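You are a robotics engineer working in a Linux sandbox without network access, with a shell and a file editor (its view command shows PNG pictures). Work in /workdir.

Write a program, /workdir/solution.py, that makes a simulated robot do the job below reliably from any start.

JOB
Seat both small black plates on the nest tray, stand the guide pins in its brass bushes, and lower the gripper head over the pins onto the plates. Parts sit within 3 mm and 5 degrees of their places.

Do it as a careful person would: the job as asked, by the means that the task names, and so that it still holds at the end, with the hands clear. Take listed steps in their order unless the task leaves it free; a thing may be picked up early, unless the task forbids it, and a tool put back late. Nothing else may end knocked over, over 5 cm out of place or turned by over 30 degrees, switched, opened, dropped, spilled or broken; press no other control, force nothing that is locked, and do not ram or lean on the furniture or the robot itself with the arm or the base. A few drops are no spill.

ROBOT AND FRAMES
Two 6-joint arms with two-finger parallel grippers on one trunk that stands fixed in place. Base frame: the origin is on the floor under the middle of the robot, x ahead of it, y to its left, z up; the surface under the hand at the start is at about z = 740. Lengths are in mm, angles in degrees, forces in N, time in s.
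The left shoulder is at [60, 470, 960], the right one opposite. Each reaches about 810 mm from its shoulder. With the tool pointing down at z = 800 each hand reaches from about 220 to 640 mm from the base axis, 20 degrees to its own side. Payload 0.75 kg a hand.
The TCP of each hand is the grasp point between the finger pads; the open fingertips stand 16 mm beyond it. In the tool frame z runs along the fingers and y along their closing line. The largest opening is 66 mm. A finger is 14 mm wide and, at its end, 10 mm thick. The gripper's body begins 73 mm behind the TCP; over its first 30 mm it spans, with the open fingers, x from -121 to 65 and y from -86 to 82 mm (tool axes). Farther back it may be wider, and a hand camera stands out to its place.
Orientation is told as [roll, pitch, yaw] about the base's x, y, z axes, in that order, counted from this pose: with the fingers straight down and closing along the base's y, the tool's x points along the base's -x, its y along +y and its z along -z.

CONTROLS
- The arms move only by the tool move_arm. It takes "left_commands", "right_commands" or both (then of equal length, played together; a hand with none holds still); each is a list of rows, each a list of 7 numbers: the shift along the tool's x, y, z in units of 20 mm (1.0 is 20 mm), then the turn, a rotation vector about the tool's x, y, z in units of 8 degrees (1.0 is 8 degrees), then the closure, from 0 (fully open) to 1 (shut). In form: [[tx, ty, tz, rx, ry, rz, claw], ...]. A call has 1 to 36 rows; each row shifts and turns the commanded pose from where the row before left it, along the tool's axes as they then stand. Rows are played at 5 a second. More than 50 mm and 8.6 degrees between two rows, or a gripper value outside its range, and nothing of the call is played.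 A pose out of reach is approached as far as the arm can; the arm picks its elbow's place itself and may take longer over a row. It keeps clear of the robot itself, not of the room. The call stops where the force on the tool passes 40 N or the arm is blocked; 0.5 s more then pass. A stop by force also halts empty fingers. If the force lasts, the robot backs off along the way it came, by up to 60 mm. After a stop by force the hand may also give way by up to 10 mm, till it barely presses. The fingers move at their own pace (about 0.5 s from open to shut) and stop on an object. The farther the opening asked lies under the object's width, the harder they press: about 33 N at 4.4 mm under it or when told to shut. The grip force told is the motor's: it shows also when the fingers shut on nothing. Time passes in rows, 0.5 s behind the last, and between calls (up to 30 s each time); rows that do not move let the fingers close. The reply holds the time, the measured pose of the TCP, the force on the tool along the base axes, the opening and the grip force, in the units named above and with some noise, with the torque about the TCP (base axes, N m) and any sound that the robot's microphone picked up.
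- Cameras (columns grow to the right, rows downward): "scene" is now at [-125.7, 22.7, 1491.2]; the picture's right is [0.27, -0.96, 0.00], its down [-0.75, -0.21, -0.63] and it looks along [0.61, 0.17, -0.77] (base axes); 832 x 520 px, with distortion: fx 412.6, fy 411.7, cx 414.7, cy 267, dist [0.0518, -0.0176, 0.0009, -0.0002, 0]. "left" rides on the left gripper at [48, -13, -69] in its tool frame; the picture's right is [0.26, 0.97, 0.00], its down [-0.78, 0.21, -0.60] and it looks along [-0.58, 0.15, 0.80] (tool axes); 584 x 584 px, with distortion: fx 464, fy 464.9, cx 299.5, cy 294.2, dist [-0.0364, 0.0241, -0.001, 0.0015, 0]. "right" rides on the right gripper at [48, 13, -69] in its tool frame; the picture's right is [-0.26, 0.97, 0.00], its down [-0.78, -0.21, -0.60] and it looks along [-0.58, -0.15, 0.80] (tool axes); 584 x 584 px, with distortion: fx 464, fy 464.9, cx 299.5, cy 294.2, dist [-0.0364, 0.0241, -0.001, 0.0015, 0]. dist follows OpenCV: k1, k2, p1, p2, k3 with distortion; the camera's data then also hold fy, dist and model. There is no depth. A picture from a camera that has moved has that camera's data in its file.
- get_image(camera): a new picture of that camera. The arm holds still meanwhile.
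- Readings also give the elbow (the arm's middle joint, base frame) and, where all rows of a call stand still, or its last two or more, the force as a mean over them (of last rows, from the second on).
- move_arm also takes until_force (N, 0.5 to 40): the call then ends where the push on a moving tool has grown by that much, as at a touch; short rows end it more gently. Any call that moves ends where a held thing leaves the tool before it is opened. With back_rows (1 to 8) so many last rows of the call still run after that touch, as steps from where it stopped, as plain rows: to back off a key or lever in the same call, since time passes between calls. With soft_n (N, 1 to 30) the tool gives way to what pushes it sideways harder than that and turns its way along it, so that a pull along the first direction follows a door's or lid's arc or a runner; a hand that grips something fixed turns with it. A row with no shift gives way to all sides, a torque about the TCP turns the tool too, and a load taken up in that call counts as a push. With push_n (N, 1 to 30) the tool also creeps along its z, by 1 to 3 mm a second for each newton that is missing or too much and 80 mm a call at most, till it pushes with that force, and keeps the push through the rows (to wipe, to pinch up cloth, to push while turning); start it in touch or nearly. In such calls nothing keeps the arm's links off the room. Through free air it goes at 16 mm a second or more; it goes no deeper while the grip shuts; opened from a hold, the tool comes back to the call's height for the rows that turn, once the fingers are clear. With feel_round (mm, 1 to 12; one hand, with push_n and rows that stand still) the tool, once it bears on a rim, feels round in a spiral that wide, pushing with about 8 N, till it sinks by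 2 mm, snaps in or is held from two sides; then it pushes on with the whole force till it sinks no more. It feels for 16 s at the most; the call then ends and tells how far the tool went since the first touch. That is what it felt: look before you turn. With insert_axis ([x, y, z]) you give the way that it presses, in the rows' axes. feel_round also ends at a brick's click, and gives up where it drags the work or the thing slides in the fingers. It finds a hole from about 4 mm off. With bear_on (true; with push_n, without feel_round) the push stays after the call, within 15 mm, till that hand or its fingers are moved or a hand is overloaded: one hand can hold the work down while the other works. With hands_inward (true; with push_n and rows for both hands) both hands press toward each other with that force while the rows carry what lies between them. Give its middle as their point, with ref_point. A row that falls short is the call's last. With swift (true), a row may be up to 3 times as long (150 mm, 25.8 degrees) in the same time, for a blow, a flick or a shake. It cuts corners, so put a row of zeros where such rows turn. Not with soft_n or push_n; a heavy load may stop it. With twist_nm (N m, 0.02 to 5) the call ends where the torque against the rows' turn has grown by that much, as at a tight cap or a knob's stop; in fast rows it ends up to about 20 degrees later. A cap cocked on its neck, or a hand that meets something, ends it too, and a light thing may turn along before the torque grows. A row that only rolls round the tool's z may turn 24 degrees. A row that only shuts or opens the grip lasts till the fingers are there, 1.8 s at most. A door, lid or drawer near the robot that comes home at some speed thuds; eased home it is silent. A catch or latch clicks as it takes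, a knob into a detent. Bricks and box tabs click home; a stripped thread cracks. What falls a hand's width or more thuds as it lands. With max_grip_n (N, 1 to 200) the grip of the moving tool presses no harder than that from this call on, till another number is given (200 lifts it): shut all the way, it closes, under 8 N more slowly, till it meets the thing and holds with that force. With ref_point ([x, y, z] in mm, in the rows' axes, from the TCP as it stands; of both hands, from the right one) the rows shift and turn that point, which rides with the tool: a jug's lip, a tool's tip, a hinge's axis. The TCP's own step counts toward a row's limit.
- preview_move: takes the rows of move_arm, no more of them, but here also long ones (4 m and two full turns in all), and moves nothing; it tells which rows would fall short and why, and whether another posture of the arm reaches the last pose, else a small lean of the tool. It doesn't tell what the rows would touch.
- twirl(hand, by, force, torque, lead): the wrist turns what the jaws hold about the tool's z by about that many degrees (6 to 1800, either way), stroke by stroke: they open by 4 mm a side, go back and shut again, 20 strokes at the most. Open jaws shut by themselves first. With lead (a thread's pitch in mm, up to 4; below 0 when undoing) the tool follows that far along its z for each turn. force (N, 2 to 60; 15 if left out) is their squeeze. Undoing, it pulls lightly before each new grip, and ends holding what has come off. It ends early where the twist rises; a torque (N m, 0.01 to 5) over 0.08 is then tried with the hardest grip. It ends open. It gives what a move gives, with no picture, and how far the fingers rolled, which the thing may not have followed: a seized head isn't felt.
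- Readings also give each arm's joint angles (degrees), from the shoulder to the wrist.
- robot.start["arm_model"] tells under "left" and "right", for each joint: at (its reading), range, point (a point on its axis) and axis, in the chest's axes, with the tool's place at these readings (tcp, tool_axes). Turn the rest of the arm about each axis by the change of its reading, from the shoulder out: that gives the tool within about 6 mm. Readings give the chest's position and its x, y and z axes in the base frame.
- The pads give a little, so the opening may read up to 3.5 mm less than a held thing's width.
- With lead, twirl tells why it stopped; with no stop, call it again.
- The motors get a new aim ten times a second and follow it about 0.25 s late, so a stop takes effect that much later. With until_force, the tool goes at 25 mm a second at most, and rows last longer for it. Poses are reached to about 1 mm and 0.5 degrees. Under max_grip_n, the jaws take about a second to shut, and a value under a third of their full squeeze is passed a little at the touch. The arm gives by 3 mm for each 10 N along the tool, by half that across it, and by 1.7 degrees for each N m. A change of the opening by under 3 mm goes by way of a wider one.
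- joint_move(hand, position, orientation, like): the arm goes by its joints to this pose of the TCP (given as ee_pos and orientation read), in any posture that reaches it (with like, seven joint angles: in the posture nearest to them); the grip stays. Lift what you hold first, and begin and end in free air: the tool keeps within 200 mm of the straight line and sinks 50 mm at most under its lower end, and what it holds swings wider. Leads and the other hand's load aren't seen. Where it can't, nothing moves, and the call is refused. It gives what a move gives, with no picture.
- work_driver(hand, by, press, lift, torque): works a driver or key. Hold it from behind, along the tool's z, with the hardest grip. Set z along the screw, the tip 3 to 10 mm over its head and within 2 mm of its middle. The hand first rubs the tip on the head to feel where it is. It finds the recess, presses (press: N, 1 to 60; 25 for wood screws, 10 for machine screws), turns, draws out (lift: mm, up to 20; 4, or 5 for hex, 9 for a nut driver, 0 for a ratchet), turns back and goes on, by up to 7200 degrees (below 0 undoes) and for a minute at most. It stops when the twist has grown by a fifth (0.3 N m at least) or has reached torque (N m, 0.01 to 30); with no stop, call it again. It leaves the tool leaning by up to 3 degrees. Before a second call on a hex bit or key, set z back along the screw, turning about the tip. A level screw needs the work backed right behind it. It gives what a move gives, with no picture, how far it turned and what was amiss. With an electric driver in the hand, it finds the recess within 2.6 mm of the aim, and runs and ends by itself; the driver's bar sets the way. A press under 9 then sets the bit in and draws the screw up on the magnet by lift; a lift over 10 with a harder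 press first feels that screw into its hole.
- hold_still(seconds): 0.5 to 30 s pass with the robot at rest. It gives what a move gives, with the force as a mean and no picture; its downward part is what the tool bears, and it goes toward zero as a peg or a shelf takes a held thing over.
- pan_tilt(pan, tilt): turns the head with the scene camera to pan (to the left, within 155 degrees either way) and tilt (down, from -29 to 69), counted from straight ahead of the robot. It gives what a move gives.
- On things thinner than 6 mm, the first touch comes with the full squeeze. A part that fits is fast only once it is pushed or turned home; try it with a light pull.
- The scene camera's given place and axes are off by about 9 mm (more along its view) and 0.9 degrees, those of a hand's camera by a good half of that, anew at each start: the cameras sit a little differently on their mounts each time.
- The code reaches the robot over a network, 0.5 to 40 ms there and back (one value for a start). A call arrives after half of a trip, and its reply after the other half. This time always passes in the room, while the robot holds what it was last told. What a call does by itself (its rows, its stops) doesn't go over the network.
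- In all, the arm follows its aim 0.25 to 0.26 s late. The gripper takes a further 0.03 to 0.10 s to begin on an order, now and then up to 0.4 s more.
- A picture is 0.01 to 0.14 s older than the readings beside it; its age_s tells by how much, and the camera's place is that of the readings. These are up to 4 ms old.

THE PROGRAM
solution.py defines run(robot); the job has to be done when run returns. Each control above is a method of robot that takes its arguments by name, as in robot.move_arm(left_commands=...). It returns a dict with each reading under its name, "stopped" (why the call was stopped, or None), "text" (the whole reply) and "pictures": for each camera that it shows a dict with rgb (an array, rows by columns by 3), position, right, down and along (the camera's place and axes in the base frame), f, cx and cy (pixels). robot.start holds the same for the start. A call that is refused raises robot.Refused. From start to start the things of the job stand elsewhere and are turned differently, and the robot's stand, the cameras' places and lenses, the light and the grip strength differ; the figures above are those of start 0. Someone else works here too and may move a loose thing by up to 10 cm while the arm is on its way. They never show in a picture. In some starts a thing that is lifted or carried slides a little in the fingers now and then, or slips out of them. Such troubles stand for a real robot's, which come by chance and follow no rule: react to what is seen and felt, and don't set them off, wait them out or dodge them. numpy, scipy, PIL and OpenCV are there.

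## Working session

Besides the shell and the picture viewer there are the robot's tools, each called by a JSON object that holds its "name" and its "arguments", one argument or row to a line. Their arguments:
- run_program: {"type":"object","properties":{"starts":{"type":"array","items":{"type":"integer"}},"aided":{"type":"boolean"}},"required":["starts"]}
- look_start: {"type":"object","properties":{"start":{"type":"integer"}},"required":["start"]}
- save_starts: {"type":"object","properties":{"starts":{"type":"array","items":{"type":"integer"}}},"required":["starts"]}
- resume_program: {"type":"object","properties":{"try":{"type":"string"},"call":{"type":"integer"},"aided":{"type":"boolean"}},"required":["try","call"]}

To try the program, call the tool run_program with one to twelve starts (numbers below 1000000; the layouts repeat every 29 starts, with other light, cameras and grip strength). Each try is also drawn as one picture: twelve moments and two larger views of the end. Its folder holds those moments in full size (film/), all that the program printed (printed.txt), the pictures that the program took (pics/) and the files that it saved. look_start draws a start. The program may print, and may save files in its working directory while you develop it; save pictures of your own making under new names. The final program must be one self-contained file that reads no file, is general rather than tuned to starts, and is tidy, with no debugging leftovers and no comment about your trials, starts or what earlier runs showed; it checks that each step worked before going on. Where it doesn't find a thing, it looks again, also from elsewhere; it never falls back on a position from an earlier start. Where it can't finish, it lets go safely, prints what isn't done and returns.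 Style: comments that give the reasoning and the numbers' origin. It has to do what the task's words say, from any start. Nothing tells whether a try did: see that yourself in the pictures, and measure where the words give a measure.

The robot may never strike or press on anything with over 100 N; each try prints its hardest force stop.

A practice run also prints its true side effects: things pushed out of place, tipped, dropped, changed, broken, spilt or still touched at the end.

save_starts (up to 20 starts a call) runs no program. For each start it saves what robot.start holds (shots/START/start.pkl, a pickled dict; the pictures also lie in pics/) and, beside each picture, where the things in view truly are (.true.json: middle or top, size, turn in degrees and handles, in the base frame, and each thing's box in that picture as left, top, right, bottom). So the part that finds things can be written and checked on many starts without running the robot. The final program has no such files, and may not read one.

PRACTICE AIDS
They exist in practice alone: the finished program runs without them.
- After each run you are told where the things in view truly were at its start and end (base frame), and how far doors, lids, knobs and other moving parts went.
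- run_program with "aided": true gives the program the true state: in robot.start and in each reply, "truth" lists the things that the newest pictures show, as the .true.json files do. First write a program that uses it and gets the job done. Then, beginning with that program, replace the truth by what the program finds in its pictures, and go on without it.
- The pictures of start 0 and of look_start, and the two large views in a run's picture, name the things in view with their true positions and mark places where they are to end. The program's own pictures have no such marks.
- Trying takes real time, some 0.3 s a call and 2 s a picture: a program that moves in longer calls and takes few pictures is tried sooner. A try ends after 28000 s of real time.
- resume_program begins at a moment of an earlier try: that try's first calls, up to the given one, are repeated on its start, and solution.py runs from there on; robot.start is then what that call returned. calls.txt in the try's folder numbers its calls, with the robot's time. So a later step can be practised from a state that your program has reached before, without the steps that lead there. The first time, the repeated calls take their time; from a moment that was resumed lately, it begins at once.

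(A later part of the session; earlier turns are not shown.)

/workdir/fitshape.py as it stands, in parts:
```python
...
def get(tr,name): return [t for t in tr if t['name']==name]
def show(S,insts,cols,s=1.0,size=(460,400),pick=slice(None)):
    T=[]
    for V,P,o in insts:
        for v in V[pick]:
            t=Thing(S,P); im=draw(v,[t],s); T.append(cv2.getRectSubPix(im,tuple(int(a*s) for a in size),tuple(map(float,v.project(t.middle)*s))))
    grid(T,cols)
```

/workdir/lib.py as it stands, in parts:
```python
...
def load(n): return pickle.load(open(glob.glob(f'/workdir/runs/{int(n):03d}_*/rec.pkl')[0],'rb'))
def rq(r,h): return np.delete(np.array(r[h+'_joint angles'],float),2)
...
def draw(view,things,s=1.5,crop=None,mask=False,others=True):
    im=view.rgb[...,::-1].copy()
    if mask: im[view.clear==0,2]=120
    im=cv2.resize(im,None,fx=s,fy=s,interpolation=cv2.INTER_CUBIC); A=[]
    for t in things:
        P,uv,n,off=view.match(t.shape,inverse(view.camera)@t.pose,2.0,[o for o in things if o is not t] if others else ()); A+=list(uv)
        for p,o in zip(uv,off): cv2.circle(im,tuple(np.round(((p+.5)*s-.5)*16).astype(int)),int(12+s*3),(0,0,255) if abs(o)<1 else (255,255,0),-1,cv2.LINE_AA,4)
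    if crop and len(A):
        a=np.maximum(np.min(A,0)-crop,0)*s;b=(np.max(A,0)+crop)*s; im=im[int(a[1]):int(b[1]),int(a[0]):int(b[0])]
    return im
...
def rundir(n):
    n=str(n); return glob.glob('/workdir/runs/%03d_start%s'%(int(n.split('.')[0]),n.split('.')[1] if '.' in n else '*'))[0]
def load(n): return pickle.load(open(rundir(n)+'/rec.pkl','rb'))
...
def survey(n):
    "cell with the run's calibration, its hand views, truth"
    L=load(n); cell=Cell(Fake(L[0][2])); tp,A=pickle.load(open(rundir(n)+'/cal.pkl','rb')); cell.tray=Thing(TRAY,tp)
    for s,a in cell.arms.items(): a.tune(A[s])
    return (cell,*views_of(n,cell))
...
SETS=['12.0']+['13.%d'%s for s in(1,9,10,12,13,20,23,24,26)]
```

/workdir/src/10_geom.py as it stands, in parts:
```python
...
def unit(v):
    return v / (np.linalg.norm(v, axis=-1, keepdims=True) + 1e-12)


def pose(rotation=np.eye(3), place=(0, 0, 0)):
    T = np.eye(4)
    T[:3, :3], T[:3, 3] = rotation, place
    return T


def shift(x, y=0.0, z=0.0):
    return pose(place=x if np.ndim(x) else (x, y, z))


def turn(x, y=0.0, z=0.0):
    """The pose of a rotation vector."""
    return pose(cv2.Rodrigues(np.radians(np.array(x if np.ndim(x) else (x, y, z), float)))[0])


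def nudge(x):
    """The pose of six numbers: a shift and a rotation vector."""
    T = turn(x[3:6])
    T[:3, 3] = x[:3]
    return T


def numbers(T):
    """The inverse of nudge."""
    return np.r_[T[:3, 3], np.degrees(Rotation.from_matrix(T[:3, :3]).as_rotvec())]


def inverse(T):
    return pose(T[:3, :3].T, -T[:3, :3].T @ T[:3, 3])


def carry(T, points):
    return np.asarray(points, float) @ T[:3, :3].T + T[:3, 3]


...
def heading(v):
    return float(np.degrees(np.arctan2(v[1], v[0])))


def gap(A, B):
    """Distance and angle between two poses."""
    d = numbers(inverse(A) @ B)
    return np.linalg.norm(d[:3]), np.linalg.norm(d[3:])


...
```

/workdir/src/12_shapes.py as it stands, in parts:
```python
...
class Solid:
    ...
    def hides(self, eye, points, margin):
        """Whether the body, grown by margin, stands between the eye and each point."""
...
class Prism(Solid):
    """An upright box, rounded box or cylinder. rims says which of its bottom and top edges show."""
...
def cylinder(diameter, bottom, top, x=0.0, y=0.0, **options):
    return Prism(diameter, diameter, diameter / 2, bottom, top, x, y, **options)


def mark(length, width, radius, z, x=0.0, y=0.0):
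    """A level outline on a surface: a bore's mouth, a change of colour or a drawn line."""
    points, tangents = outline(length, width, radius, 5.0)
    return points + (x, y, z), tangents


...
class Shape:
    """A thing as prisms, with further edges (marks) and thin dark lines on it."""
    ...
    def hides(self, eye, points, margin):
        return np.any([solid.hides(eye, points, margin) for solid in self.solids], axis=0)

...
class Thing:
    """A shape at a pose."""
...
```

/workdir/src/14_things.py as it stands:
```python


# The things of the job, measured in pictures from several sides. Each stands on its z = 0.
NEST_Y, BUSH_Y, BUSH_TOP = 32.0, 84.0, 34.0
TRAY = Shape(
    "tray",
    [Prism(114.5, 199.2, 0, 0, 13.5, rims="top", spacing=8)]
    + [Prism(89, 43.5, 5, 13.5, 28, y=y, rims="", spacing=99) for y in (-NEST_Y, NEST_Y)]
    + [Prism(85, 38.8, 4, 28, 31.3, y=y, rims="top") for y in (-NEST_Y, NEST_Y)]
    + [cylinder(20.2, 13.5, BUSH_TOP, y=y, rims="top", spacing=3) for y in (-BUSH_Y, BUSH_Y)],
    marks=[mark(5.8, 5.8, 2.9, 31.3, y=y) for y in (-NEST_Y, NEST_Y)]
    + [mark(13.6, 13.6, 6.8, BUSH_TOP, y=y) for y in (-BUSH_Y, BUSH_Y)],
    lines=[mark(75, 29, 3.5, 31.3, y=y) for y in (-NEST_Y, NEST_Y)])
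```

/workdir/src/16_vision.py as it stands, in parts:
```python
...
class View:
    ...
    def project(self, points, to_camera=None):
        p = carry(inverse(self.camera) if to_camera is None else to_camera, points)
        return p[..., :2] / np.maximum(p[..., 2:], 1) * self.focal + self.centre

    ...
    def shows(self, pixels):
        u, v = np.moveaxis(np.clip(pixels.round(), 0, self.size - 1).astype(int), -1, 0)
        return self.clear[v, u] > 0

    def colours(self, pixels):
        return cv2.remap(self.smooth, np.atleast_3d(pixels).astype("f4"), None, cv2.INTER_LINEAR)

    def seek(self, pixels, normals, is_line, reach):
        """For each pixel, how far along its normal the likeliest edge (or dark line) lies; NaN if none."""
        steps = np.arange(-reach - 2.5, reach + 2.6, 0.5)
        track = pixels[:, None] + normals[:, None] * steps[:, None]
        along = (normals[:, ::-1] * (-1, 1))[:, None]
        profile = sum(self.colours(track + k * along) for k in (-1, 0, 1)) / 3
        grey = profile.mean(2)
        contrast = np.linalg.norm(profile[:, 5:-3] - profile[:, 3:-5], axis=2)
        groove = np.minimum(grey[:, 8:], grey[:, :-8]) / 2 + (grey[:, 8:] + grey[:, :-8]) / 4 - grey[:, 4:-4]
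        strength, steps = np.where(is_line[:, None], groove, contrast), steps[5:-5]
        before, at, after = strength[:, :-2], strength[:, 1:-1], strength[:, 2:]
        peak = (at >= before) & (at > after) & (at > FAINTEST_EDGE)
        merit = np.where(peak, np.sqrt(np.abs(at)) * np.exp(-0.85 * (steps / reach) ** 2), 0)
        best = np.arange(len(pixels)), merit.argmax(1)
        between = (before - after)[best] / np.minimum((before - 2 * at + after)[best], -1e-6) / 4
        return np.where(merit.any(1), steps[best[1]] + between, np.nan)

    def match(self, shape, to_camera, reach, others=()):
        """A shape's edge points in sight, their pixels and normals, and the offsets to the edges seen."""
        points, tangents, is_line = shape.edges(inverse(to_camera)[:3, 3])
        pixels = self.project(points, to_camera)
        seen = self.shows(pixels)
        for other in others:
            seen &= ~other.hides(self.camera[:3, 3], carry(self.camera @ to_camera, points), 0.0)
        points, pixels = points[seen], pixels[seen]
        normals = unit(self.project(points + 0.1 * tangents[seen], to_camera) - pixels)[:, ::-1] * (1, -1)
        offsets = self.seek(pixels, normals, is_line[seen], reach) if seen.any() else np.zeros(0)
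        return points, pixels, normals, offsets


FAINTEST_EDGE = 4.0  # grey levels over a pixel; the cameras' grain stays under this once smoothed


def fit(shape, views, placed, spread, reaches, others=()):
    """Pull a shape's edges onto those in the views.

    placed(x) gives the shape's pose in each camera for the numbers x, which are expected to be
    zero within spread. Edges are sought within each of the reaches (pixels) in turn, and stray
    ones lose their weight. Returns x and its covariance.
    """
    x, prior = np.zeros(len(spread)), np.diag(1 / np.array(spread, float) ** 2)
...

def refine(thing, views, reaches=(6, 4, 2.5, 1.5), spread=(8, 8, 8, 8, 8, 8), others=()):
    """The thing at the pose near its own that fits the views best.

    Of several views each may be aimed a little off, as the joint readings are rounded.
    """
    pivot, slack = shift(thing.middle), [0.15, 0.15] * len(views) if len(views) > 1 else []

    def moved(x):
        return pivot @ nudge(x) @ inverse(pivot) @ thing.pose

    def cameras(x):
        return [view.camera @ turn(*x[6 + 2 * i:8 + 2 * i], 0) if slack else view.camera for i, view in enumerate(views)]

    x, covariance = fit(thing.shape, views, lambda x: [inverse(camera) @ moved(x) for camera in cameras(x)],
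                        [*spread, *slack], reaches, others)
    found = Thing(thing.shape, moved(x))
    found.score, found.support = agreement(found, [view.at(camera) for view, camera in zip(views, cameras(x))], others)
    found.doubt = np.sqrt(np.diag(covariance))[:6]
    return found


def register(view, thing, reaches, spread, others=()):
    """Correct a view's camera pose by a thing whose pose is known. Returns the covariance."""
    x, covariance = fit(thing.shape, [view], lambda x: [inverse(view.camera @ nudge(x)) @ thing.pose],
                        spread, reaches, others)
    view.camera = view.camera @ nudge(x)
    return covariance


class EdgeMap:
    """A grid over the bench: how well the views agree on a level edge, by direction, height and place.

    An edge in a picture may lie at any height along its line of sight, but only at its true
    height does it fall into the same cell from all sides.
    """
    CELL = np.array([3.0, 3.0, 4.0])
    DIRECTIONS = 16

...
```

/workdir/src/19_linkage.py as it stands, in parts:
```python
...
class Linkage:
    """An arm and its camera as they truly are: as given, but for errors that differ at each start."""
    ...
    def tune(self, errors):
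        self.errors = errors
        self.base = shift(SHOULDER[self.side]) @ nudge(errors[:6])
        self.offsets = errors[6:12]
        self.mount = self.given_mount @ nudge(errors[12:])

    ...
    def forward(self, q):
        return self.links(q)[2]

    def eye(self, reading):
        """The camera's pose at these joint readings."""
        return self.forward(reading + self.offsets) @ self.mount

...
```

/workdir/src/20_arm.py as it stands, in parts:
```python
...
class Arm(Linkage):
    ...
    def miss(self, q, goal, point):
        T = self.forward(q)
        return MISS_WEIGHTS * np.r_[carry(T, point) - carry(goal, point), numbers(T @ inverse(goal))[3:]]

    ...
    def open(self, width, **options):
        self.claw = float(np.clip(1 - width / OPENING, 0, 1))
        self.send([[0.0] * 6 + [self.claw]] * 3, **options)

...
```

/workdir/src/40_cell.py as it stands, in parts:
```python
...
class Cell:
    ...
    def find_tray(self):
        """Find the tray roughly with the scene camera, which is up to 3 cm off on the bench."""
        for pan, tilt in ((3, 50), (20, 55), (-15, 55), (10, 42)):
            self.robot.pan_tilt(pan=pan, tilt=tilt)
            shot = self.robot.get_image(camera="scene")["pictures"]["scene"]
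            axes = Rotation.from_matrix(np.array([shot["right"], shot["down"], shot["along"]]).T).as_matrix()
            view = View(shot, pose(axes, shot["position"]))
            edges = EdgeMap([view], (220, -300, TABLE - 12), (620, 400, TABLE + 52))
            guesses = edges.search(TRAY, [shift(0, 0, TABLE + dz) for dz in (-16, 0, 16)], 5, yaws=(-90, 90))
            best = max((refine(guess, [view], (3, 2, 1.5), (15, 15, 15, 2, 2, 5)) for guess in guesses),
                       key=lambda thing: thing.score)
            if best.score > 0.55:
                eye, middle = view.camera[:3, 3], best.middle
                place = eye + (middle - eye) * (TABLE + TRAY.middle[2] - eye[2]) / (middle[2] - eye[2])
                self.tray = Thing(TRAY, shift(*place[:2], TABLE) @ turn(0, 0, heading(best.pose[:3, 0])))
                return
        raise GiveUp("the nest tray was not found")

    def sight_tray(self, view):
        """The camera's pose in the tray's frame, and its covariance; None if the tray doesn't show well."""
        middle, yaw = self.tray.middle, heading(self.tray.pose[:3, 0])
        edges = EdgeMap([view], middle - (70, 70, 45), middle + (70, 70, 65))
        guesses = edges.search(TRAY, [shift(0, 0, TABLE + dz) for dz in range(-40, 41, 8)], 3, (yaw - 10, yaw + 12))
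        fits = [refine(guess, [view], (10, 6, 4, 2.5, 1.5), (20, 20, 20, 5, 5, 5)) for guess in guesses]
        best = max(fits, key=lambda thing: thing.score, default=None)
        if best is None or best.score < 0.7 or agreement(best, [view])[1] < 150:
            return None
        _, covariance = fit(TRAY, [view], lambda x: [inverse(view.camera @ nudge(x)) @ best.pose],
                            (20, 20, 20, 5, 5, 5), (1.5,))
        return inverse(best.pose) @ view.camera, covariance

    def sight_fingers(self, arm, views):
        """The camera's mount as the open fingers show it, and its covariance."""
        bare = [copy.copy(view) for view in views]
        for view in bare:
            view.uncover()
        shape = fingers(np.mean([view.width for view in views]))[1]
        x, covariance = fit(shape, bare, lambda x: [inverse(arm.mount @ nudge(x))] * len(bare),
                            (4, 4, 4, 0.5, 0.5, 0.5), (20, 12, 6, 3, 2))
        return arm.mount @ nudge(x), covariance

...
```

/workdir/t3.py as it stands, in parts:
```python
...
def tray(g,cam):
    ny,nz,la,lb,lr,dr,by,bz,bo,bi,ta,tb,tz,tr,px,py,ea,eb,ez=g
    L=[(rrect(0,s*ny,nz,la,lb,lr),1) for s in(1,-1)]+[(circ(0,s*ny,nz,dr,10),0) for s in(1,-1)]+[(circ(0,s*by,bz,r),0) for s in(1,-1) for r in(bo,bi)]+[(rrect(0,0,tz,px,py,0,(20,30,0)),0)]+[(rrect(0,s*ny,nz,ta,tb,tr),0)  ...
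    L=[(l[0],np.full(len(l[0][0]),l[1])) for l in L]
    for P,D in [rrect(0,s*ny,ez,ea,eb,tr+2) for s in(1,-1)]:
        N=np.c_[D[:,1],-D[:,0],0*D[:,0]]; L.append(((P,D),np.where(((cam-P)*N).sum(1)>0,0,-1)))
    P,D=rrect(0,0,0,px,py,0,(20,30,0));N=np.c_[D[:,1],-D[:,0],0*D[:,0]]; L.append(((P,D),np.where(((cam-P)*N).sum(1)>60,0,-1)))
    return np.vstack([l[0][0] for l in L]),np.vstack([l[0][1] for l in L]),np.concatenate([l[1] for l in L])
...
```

View /workdir/v/b.png

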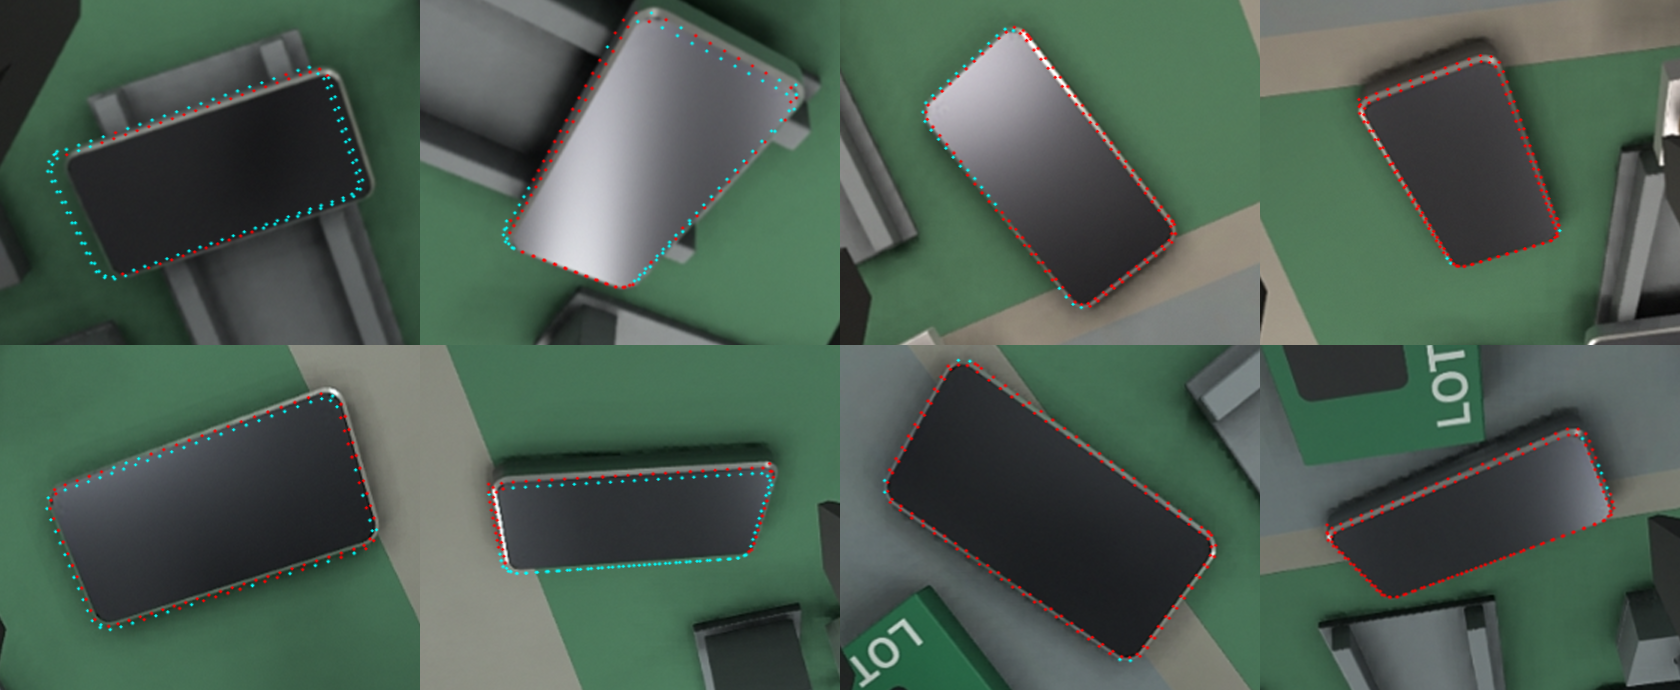

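View /workdir/v/a.png

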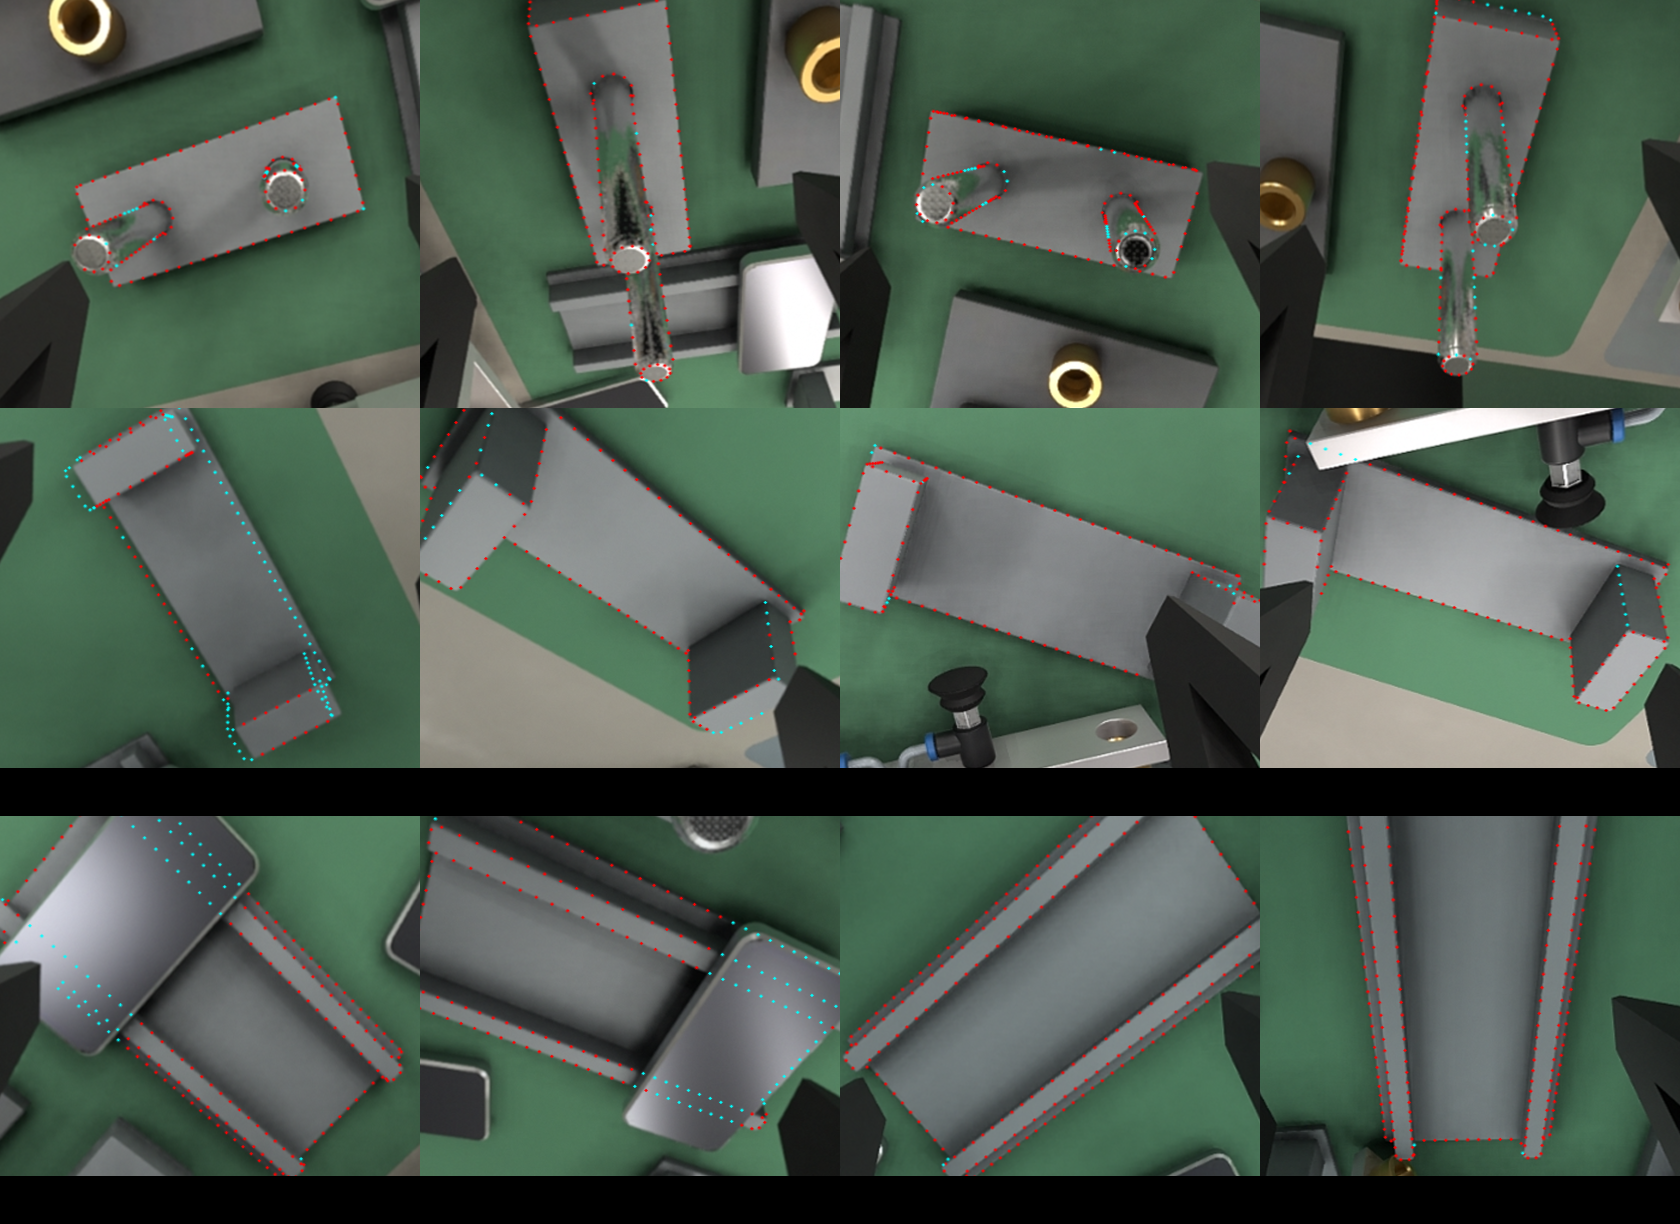

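```bash
cd /workdir && python - <<'E'
s=open('src/16_vision.py').read()
i=s.index('    def seek('); j=s.index('def refine(')
s=s[:i]+'''    def seek(self, pixels, normals, is_line, reach):
        """The clearest edges (or dark lines) along each pixel's normal: how far off, and how clear (0 to 1)."""
        steps = np.arange(-reach - 2.5, reach + 2.6, 0.5)
        track = pixels[:, None] + normals[:, None] * steps[:, None]
        along = (normals[:, ::-1] * (-1, 1))[:, None]
        profile = sum(self.colours(track + k * along) for k in (-1, 0, 1)) / 3
        grey = profile.mean(2)
        contrast = np.linalg.norm(profile[:, 5:-3] - profile[:, 3:-5], axis=2)
        groove = np.minimum(grey[:, 8:], grey[:, :-8]) / 2 + (grey[:, 8:] + grey[:, :-8]) / 4 - grey[:, 4:-4]
        strength = np.where(is_line[:, None], groove, contrast)
        before, at, after = strength[:, :-2], strength[:, 1:-1], strength[:, 2:]
        peaks = np.where((at >= before) & (at > after) & (at > FAINTEST_EDGE), at, 0)
        offsets = steps[5:-5] + (before - after) / np.minimum(before - 2 * at + after, -1e-6) / 4
        best = np.arange(len(pixels))[:, None], np.argsort(-peaks)[:, :4]
        return np.clip(offsets[best], -reach, reach), peaks[best] / (peaks[best] + 2 * FAINTEST_EDGE)

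    def match(self, shape, to_camera, reach, others=()):
        """A shape's edge points in sight, their pixels and normals, and the edges seen near each."""
        points, tangents, is_line = shape.edges(inverse(to_camera)[:3, 3])
        pixels = self.project(points, to_camera)
        seen = self.shows(pixels)
        for other in others:
            seen &= ~other.hides(self.camera[:3, 3], carry(self.camera @ to_camera, points), 0.0)
        points, pixels = points[seen], pixels[seen]
        normals = unit(self.project(points + 0.1 * tangents[seen], to_camera) - pixels)[:, ::-1] * (1, -1)
        edges = self.seek(pixels, normals, is_line[seen], reach) if seen.any() else np.zeros((2, 0, 4))
        return points, pixels, normals, *edges


FAINTEST_EDGE = 4.0  # grey levels over a pixel; the cameras' grain stays under this once smoothed


def fit(shape, views, placed, spread, reaches, others=()):
    """Pull a shape's edges onto those in the views. Returns the best numbers x and their covariance.

    placed(x) gives the shape's pose in each camera, and x is expected to be zero within spread.
    Edges are sought within each of the reaches (pixels) in turn. A bevel or a shadow puts a
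    second edge beside the right one, so each round climbs from many starts and keeps the best.
    """
    x, prior = np.zeros(len(spread)), np.diag(1 / np.array(spread, float) ** 2)
    starts = np.random.default_rng(0).normal(size=(24, len(x))) * np.linspace(0, 1.5, 24)[:, None] ** 0.5
    for reach in reaches:
        poses, parts = [placed(x + 1e-3 * e) for e in np.eye(len(x))], []
        for i, (view, T) in enumerate(zip(views, placed(x))):
            points, pixels, normals, offsets, clear = view.match(shape, T, reach, others)
            moved = np.array([view.project(points, p[i]) for p in poses]) - pixels
            parts.append([a[clear[:, 0] > 0] for a in ((moved * normals).sum(2).T / 1e-3, offsets, clear)])
        J, offsets, clear = (np.vstack(part).astype("f4") for part in zip(*parts))
        width, worth = max(reach / 5, 0.6), 0.2  # neighbouring points err alike: five are worth one
        scatter = np.linalg.inv(J.T @ J * len(x) / (len(J) + 1) / (0.4 * reach) ** 2 + prior)
        steps = starts @ np.linalg.cholesky(scatter).T
        climb = np.linalg.inv(0.7 * worth * J.T @ J / width ** 2 + prior)
        for _ in range(12):
            misses = (offsets.T[:, None] - steps.astype("f4") @ J.T) / np.float32(width)
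            likely = clear.T[:, None] * np.exp(-0.5 * np.minimum(misses ** 2, 40))
            total = likely.sum(0) + np.float32(0.15)  # a point may also have no edge of its own
            merit = worth * np.log(total).sum(1) - 0.5 * (x + steps) ** 2 @ prior.diagonal()
            steps = steps + (worth / width * ((likely * misses).sum(0) / total) @ J - (x + steps) @ prior) @ climb
        x = x + steps[merit.argmax()]
    weight = 1 - 0.15 / total[merit.argmax()]
    return x, np.linalg.inv(J.T @ (J * weight[:, None]) + prior)


def agreement(thing, views, others=()):
    """The share of a thing's edge points in sight that lie on an edge in the views, and their number."""
    hits = []
    for view in views:
        offsets, clear = view.match(thing.shape, inverse(view.camera) @ thing.pose, 2.0, others)[3:]
        hits += list(((np.abs(offsets) < 1) & (clear > 0)).any(1))
    return sum(hits) / (len(hits) + 5), len(hits)


'''+s[j:]
s=s.replace('def refine(thing, views, reaches=(6, 4, 2.5, 1.5)','def refine(thing, views, reaches=(10, 5, 2.5)')
i=s.index('def register('); j=s.index('class EdgeMap')
s=s[:i]+s[j:]
open('src/16_vision.py','w').write(s)
s=open('src/40_cell.py').read()
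s=s.replace('(3, 2, 1.5), (15','(4, 2.5), (15').replace('(10, 6, 4, 2.5, 1.5), (20','(12, 6, 3, 2), (20').replace('(20, 20, 20, 5, 5, 5), (1.5,))','(20, 20, 20, 5, 5, 5), (2,))').replace('(20, 12, 6, 3, 2)','(20, 10, 5, 2.5)').replace('agreement(best, [view])[1] < 150','best.support < 150')
open('src/40_cell.py','w').write(s)
s=open('lib.py').read()
s=s.replace("P,uv,n,off=view.match(t.shape,inverse(view.camera)@t.pose,2.0,[o for o in things if o is not t] if others else ()); A+=list(uv)","P,uv,n,off,cl=view.match(t.shape,inverse(view.camera)@t.pose,2.0,[o for o in things if o is not t] if others else ()); A+=list(uv); off=np.where(cl>0,abs(off),9).min(1)")
open('lib.py','w').write(s)
open('src/14_things.py','a').write('''
# Black glass with a bright bevel. The sides mirror what is round them, so their foot doesn't show.
PLATE = Shape("plate", [Prism(92.3, 46.2, 6, 0, 6.8, rims="top", spacing=4),
                        Prism(89.8, 43.6, 4.8, 6.8, 8, rims="top", spacing=4)])
PIN_LENGTH, PIN_FLOOR, PIN_X = 94.0, 5.0, 25.0  # and where a pin's foot stands in the block
PIN = Shape("pin", [cylinder(11.8, 1.5, PIN_LENGTH - 1.5, rims="", spacing=3)],
            marks=[mark(9.2, 9.2, 4.6, z) for z in (0, PIN_LENGTH)])
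BLOCK = Shape("pin block", [Prism(100, 40, 0, 0, 25)], marks=[mark(13.6, 13.6, 6.8, 25, x) for x in (-PIN_X, PIN_X)])
# A beam with a bush at each end, two cups under it, and a block with a knob on top.
BEAM_Z, GRIP_Z = 34.0, 61.0  # the beam's underside, and the block's middle
HEAD = Shape(
    "head",
    [Prism(196, 29.8, 0, BEAM_Z, 41.7, spacing=6), Prism(43.8, 39.8, 0, 41.7, 79.8), cylinder(33.7, 79.8, 90.8, rims="top")]
    + [cylinder(21, 41.7, 53.6, x, rims="top", spacing=3) for x in (-BUSH_Y, BUSH_Y)]
    + [cylinder(21.6, 0, 2.5, x, rims="bottom", spacing=3) for x in (-NEST_Y, NEST_Y)]
    + [cylinder(12, 2.5, BEAM_Z, x, rims="", spacing=99) for x in (-NEST_Y, NEST_Y)],
    marks=[mark(14.7, 14.7, 7.35, 53.6, x) for x in (-BUSH_Y, BUSH_Y)]
    + [mark(15.7, 15.7, 7.85, BEAM_Z, x) for x in (-BUSH_Y, BUSH_Y)])
# Other loose things on the bench, which the hands have to miss.
STAND = Shape("stand", [Prism(140, 48, 0, 0, 5, rims="top")] + [Prism(16, 40, 0, 5, 42, x, rims="top") for x in (-58, 58)])
REST = Shape("rest", [Prism(150, 75, 0, 0, 4, rims="top")] + [Prism(150, 7.6, 0, 4, 16, y=y, rims="top") for y in (-28, 28)])
CASE = Shape("case", [Prism(98, 52, 0, 0, 16)])
''')
E
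cat > t24.py <<'E'
from fitshape import *
import time
D={n:survey(n) for n in('14.25','14.26')}
def inst(n,name,k,sl,S,dy=0,z=None):
    cell,V,tr=D[n]; t=get(tr,name)[k]; c=np.array(t['centre'])+(cell.tray.middle-get(tr,'nest tray')[0]['centre'])*(1,1,0); V=V[sl]
    R=[];rng=np.random.default_rng(1); t0=time.time()
    for i in range(6):
        f=Thing(S,shift(c[0],c[1],t['foot_top_z'][0])@turn(0,0,t['yaw']+dy)@nudge(rng.normal(size=6)*[2,2,2,2,2,2])); f=refine(f,V,(16,8,4,2)); R.append(np.r_[f.score,f.middle-c,f.pose[:2,2]*57.3,heading(f.pose[:3,0])])
    R=np.array(R); print(name,np.median(R,0),np.ptp(R,axis=0),round((time.time()-t0)/6,2),f.doubt); 
    for v in V[:2]: g=refine(f,[v],(8,4,2),(5,5,.01,.01,.01,3)); print('     ',round(g.score,2),g.middle-f.middle)
    return [V,f.pose,()]
I=[inst(n,'small black plate',k,slice(20+2*k,22+2*k),PLATE,90) for n in D for k in(0,1)]
I=[inst(n,'pin block',0,slice(24,28),BLOCK,90) for n in D]
I=[inst(n,'parking stand',0,slice(28,30),STAND) for n in D]
I=[inst(n,'ribbed rest',0,slice(30,32),REST) for n in D]
inst('14.25','gripper head',0,slice(12,20),HEAD)
E
python t24.py
```

```text
small black plate [ 0.67  1.29 -2.42  1.11  0.87 -0.68  0.82] [0.26 7.77 1.42 5.09 0.87 2.26 0.35] 0.11 [0.36 0.39 0.29 0.33 0.19 0.1 ]
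      0.75 [ 1.34 -2.84  0.  ]
      0.75 [-1.5   1.94 -0.  ]
small black plate [  0.89   1.24   1.74  -1.3    0.07   0.16 105.74] [0.01 0.02 0.03 0.05 0.04 0.01 0.  ] 0.12 [0.41 0.47 0.35 0.24 0.39 0.1 ]
      0.8 [-0.05 -0.16 -0.  ]
      0.96 [0.08 0.22 0.  ]
small black plate [ 0.95  1.13 -0.7   0.4   0.21 -0.78 -9.55] [0.   0.03 0.02 0.02 0.01 0.01 0.  ] 0.11 [0.41 0.38 0.27 0.22 0.16 0.11]
      0.92 [1.04 0.85 0.  ]
      0.9 [-1.95 -2.68 -0.  ]
small black plate [ 0.96 -1.33 -0.56 -0.09  0.12 -0.15 17.44] [0.01 0.02 0.02 0.01 0.01 0.01 0.  ] 0.11 [0.41 0.38 0.23 0.23 0.16 0.1 ]
      0.95 [-0.15 -0.02  0.  ]
      0.93 [ 0.1  -0.13 -0.  ]
pin block [ 0.82  0.58  0.31 -0.03  0.39  0.12  2.54] [0.   0.01 0.01 0.01 0.01 0.03 0.01] 0.17 [0.27 0.23 0.23 0.22 0.2  0.06]
      0.79 [-0.74  0.23 -0.  ]
      0.73 [ 0.79 -0.52  0.  ]
pin block [ 0.83 -1.46  0.2   0.09  0.26 -0.21 -2.25] [0.01 0.01 0.01 0.02 0.01 0.01 0.  ] 0.17 [0.25 0.21 0.23 0.25 0.15 0.06]
      0.79 [0.43 0.17 0.  ]
      0.81 [ 0.3  -0.06 -0.  ]
parking stand [  0.37   0.24  -0.23  -0.4    0.64  -0.28 -89.56] [0.17 4.46 4.02 6.84 2.81 6.72 3.58] 0.09 [0.36 0.32 0.27 0.19 0.24 0.15]
      0.3 [ 3.96 -0.63  0.  ]
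      0.73 [-0.04  3.7  -0.  ]
parking stand [  0.81  -0.24  -1.52  -1.58   0.28   0.23 -86.41] [0.01 0.02 0.04 0.02 0.01 0.01 0.  ] 0.09 [0.3  0.26 0.2  0.13 0.15 0.06]
      0.8 [ 0.03 -0.14 -0.  ]
      0.76 [0.44 0.44 0.  ]
ribbed rest [  0.69   1.8    0.69  -1.14   0.05   0.16 -89.04] [0.14 0.16 0.11 0.43 1.55 0.26 0.06] 0.12 [0.34 0.32 0.18 0.16 0.21 0.06]
      0.72 [ 0.05 -0.27 -0.  ]
      0.64 [0.19 0.18 0.  ]
ribbed rest [  0.97  -0.75  -0.37  -0.98   0.08  -0.04 -90.47] [0.   0.01 0.02 0.01 0.02 0.01 0.  ] 0.13 [0.22 0.38 0.16 0.21 0.2  0.04]
      0.94 [0.62 0.18 0.  ]
      0.96 [-0.41 -1.02 -0.  ]
gripper head [ 0.83  1.84  0.54  0.05  0.19 -0.04  5.33] [0.   0.01 0.01 0.02 0.   0.01 0.  ] 0.7 [0.09 0.09 0.07 0.04 0.03 0.02]
      0.87 [-0.35 -0.1   0.  ]
      0.81 [-0.16  0.02  0.  ]
```

```bash
cd /workdir && cat > t26.py <<'E'
from fitshape import *
SH={'small black plate':(PLATE,90),'pin block':(BLOCK,90),'parking stand':(STAND,0),'ribbed rest':(REST,0),'gripper head':(HEAD,0),'nest tray':(TRAY,90),'case':(CASE,0)}
def true_things(tr,cell=None):
    out=[]
    for t in tr:
        if t['name'] in SH and t['tilt'] in(0,90) and not any(np.linalg.norm(o.middle-t['centre'])<5 for o in out):
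            S,dy=SH[t['name']]; T=shift(np.array(t['centre']))@turn(0,0,t['yaw']+dy)@turn(t['tilt'],0,0)@shift(-S.middle)
            if t['tilt']==0: T[2,3]=t['foot_top_z'][0]
            if cell: tt=get(tr,'nest tray')[0]['centre']; T=cell.tray.pose@shift(-tt[0],-tt[1],-740)@T
            out.append(Thing(S,T))
    return out
if __name__=='__main__':
  OUT={}
  for n in ['14.25','14.26']+SETS:
    cell,V,tr=survey(n); TH=true_things(tr,cell); S=[]
    for i,v in enumerate(V):
        for k,t in enumerate(TH):
            if t.shape is CASE or v.shows(v.project(t.corners)).mean()<.6 or np.linalg.norm(v.camera[:3,3]-t.middle)>430: continue
            oth=[o for o in TH if o is not t]; f=refine(t,[v],(16,8,4,2),(5,5,5,1.5,1.5,1.5),oth)
            if f.score>.72 and f.support>70:
                _,C=fit(t.shape,[v],lambda x:[inverse(v.camera@nudge(x))@f.pose],(20,20,20,5,5,5),(2,),oth); S.append((i,v.arm.side,v.reading,k,inverse(f.pose)@v.camera,C))
    OUT[n]=([(t.shape.name,t.pose,t.shape.middle) for t in TH],S,{s:a.errors for s,a in cell.arms.items()}); print(n,len(S))
  pickle.dump(OUT,open('ba.pkl','wb'))
E
python t26.py
cat > t27.py <<'E'
from lib import *
D=pickle.load(open('ba.pkl','rb'))
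noise=np.diag([.4,.4,.4,.08,.08,.08])**2
def ba(n,side,feat=None,sig=[]):
    TH,S,E=D[n]; S=[s for s in S if s[1]==side]; A=Linkage(side); W=[np.linalg.inv(np.linalg.cholesky(s[5]+noise)) for s in S]
    sp=np.r_[Linkage.ERRORS,np.tile([.6,.6,.5,.4],len(TH)),sig]; m=18+4*len(TH); F=[feat(A,s[2]) if feat else np.zeros((6,0)) for s in S]
    def poses(x): A.tune(x[:18]); return [shift(*x[18+4*k:21+4*k])@t[1]@turn(0,0,x[21+4*k]) for k,t in enumerate(TH)]
    def res(x):
        P=poses(x); return np.concatenate([w@numbers(inverse(P[s[3]]@s[4])@A.eye(s[2]+f@x[m:])) for s,w,f in zip(S,W,F)]+[x/sp])
    o=least_squares(res,np.r_[E[side],np.zeros(len(sp)-18)],x_scale=sp,loss='soft_l1',f_scale=2,ftol=1e-4); P=poses(o.x)
    err=[carry(A.eye(s[2]+f@o.x[m:])@inverse(s[4]),TH[s[3]][2])-carry(P[s[3]],TH[s[3]][2]) for s,f in zip(S,F)]
    return o,S,err,(o.fun[:6*len(S)].reshape(-1,6)**2).sum(1),m
if __name__=='__main__':
  for n,side in(('14.25','left'),('14.26','right')):
    o,S,err,chi,m=ba(n,side); print(n,side,'\n',D[n][2][side],'\n',o.x[:18])
    for s,e,c in zip(S,err,chi): print(s[0],D[n][0][s[3]][0][:5],s[2].round(0),e.round(1),int(c))
E
python t27.py
```

```text
14.25 62
14.26 43
12.0 33
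13.1 41
13.9 35
13.10 30
13.12 25
13.13 29
13.20 25
13.23 33
13.24 34
13.26 38
14.25 left 
 [ 1.35  0.38  0.67 -0.02 -0.16  0.   -0.11  0.09  0.48 -0.41  2.05 -4.46  1.41 -2.73  5.11 -0.17  0.11  0.35] 
 [-3.15 -0.65  0.06 -0.19 -0.28  0.   -0.5   0.36  0.2  -0.46  2.19 -4.88  0.83 -2.45  4.86 -0.13  0.22  0.27]
0 tray [  66.   -5.  120.  -31.   52. -109.] [-0.1  0.4  0.1] 4
1 head [ 52.   9. 104.   0.  68. -34.] [-0.7 -0.1  0.5] 21
1 tray [ 52.   9. 104.   0.  68. -34.] [-0.2  0.4 -0.1] 1
1 pin b [ 52.   9. 104.   0.  68. -34.] [-0.6 -0.   0. ] 0
2 plate [ 57.  -3. 124.  -2.  46.  10.] [-1.1 -1.1  0.3] 7
2 tray [ 57.  -3. 124.  -2.  46.  10.] [-0.3 -0.7  0.5] 4
2 pin b [ 57.  -3. 124.  -2.  46.  10.] [-0.1 -1.7  0.3] 5
2 rest [ 57.  -3. 124.  -2.  46.  10.] [-1.7 -0.5  1. ] 5
3 tray [ 82. -12. 105. -10.  80.  69.] [ 0.2 -0.7  0.2] 5
4 tray [44. 19. 77. 20. 91. 64.] [-0.1 -0.8 -0.5] 4
4 stand [44. 19. 77. 20. 91. 64.] [-2.1 -1.  -1.4] 14
5 plate [ 28.  -8. 112.  35.  61. 106.] [-0.7 -0.  -0.8] 7
5 tray [ 28.  -8. 112.  35.  61. 106.] [0.9 0.4 0.1] 5
20 plate [ 48.  65.  14. -21. 105. -73.] [ 2.8 -2.7  0.1] 59
20 plate [ 48.  65.  14. -21. 105. -73.] [ 2.8 -3.1 -0.4] 58
20 rest [ 48.  65.  14. -21. 105. -73.] [ 3.5 -2.7  0.7] 74
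21 plate [ 62.  41.  67. -23.  66.  87.] [-0.6  0.5  0.3] 3
21 stand [ 62.  41.  67. -23.  66.  87.] [-1.6  0.5  0.4] 16
21 rest [ 62.  41.  67. -23.  66.  87.] [0.  0.2 0.2] 1
28 plate [ 37.  64.  17. -22.  97. -95.] [ 4.8 -1.7 -0.4] 99
28 stand [ 37.  64.  17. -22.  97. -95.] [ 5.2 -1.3  0.1] 114
30 plate [ 56.  57.  32. -20.  87. -88.] [-1.2  1.8  0.4] 19
30 plate [ 56.  57.  32. -20.  87. -88.] [-0.8  1.6 -0.4] 13
30 head [ 56.  57.  32. -20.  87. -88.] [0.2 0.7 0.6] 6
30 pin b [ 56.  57.  32. -20.  87. -88.] [-0.5  0.7 -1. ] 9
30 rest [ 56.  57.  32. -20.  87. -88.] [-0.4  1.4 -0.4] 8
31 plate [58. 51. 46. -9. 76. 75.] [-0.5  1.   0.2] 9
31 rest [58. 51. 46. -9. 76. 75.] [0.2 0.9 0. ] 3
14.26 right 
 [ 0.11 -0.65  0.45 -0.05  0.05 -0.   -0.26  0.04  0.06 -0.71  2.21  2.67  3.25 -1.25 -6.44 -0.04  0.2  -0.3 ] 
 [-1.58  0.04  0.4  -0.13  0.01 -0.   -0.38 -0.05  0.07 -0.76  2.22  2.23  3.2  -1.23 -6.35 -0.06  0.03  0.03]
6 tray [ 51.  27.  75.  26.  62. 118.] [-0.3 -0.3 -0.3] 1
6 pin b [ 51.  27.  75.  26.  62. 118.] [-0.5 -0.8 -0.3] 2
7 tray [66. 45. 47.  2. 89. 36.] [ 0.  -0.   0.6] 2
7 stand [66. 45. 47.  2. 89. 36.] [ 0.  -0.5  0.2] 3
8 tray [65. 30. 77.  1. 66. -2.] [0.  0.  0.1] 1
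9 tray [ 49.   6.  87.   9.  78. -53.] [0.8 0.2 0. ] 1
10 tray [ 72.  42.  40. -21.  94. -96.] [ 0.3 -0.3 -0.3] 1
11 tray [  77.   12.   88.  -31.   57. -117.] [ 0.1 -0.1 -0.1] 0
20 plate [ 30.  64.  23.  15.  77. 131.] [1.8 1.6 1.2] 31
21 plate [ 19.  51.  50.  26.  72. -86.] [-0.7 -0.8 -0.2] 6
21 stand [ 19.  51.  50.  26.  72. -86.] [-0.3  1.5 -0.7] 3
22 plate [28. 34. 79. 17. 77. 45.] [-0.1 -0.1  0.2] 0
23 plate [  10.   16.  111.   32.   52. -108.] [0.1 0.1 0.1] 0
23 rest [  10.   16.  111.   32.   52. -108.] [ 0.1 -0.5  0.3] 0
24 pin b [ 48.  10. 115.  16.  38. 131.] [0.2 0.2 0.5] 1
25 plate [ 74.  13. 118. -33.  44.  90.] [-0.  -0.4 -0.2] 0
25 pin b [ 74.  13. 118. -33.  44.  90.] [ 0.4  0.  -0. ] 0
26 tray [ 62.  31.  80. -13.  82. -41.] [-0.1  0.6  0.1] 1
26 pin b [ 62.  31.  80. -13.  82. -41.] [-0.2  0.2 -0.2] 0
27 pin b [  46.   53.   46.   10.  103. -160.] [-1.1 -0.2 -0.7] 6
30 plate [37. 60. 29. 18. 97. 62.] [-0.1  0.1 -0.3] 0
30 rest [37. 60. 29. 18. 97. 62.] [ 0.1  0.2 -0.3] 0
31 stand [ 39.  39.  70.   6.  66. -70.] [ 0.3  2.1 -1.7] 6
```

```bash
cd /workdir && cat > t28.py <<'E'
from lib import *
n='14.25'; L=load(n); tp,E=pickle.load(open(rundir(n)+'/cal.pkl','rb')); last=L[0][2]
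for name,k,r in L[1:]:
    if name=='move_arm':
        side='left' if 'left_commands' in k else 'right'; A=Linkage(side); B=Linkage(side); B.tune(E[side]); M=np.eye(4)
        for row in k[side+'_commands']: M=M@nudge(np.array(row[:6])*[20,20,20,8,8,8])
        a,b=rq(last,side),rq(r,side)
        if side=='left': print(side[0],b.round(0),int(gap(M,np.eye(4))[0]),'read',numbers(inverse(A.forward(a)@M)@A.forward(b)).round(1),'true',numbers(inverse(B.forward(a+B.offsets)@M)@B.forward(b+B.offsets)).round(1),any('reach' in x for x in r))
    if 'left_ee_pos' in r: last=r
E
python t28.py
```

```text
l [-11. -16. 114.   0.  81.  -1.] 337 read [-1.  -0.9  2.4  0.9  0.5  0.3] true [29.9 -7.7 14.7  2.8  1.6  0.4] False
l [  66.   -5.  120.  -31.   52. -109.] 356 read [ 1.4 -3.   2.1  1.1  0.7 -0.1] true [ 30.7 -18.7  21.8   6.4   2.3   1.1] False
l [ 52.   9. 104.   0.  68. -34.] 35 read [-0.2 -1.8 -0.6  0.1  0.3  0.8] true [-3.1 -5.9 -2.2  1.7 -2.1  2.4] False
l [ 57.  -3. 124.  -2.  46.  10.] 52 read [-2.7 -1.1  2.9 -0.1  0.8 -0.3] true [-5.  -3.6  6.7 -1.3  0.8 -0.2] False
l [ 82. -12. 105. -10.  80.  69.] 187 read [ 2.5  3.7  2.5 -0.3 -0.4  0. ] true [-3.5  3.9  2.5 -1.1 -1.1 -0.3] False
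l [44. 19. 77. 20. 91. 64.] 193 read [ 1.8  0.9 -3.3  0.6  0.1 -0.1] true [ 3.3  9.6 -5.1  2.5  2.3  1.6] False
l [ 28.  -8. 112.  35.  61. 106.] 93 read [-0.5 -1.8  4.1 -1.1  0.3  0. ] true [-0.3  8.6  8.1  0.2 -0.4  0.9] False
l [-11. -18. 117.   1.  82.   4.] 309 read [ 1.9 -1.   0.2  1.1  0.2 -0.5] true [29.6 -1.3  3.6  1.8  3.7 -0.8] False
l [ 48.  65.  15. -21. 105. -73.] 496 read [23.7 -4.3  5.   1.4  0.3 -4.7] true [66.  18.5 13.4  3.6  2.8 -5.1] True
l [ 62.  42.  67. -23.  66.  87.] 136 read [ 4.1  5.7  9.9 -1.3  0.1  0.5] true [-1.2 -1.6 15.6 -1.9 -2.1  0.9] False
l [-14. -21. 125.   5.  76.  -2.] 520 read [ 0.8 -2.2  0.8  2.1  0.2  0.2] true [40.9 -1.  36.5  6.1  2.4  1.3] False
l [ 37.  64.  18. -21.  96. -94.] 456 read [-0.7 -0.8  4.2  0.2  0.3  0.2] true [46.   5.3 11.7  3.2  2.  -0.2] False
l [ 47.  48.  56. -21.  70.  84.] 117 read [ 6.   6.1 24.2 -2.   0.3  0.9] true [ 1.4 -1.8 27.4 -2.2 -1.1  1.2] False
l [ 48.  44.  57. -21.  69.  84.] 30 read [ 1.8 -0.2  0.5 -0.1  0.2  0. ] true [ 1.7  1.7  0.7 -0.1 -0.  -0. ] False
l [ 56.  57.  32. -20.  87. -88.] 98 read [  7.6   2.4 -15.   -1.3   0.6  -0.7] true [ 11.9   8.1 -17.7  -1.4   0.6  -0.7] False
l [58. 51. 46. -9. 76. 75.] 54 read [ 3.4  2.4 15.8 -1.2  0.4  0.2] true [ 2.  -1.9 16.7 -0.5 -0.2  0.7] False
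```

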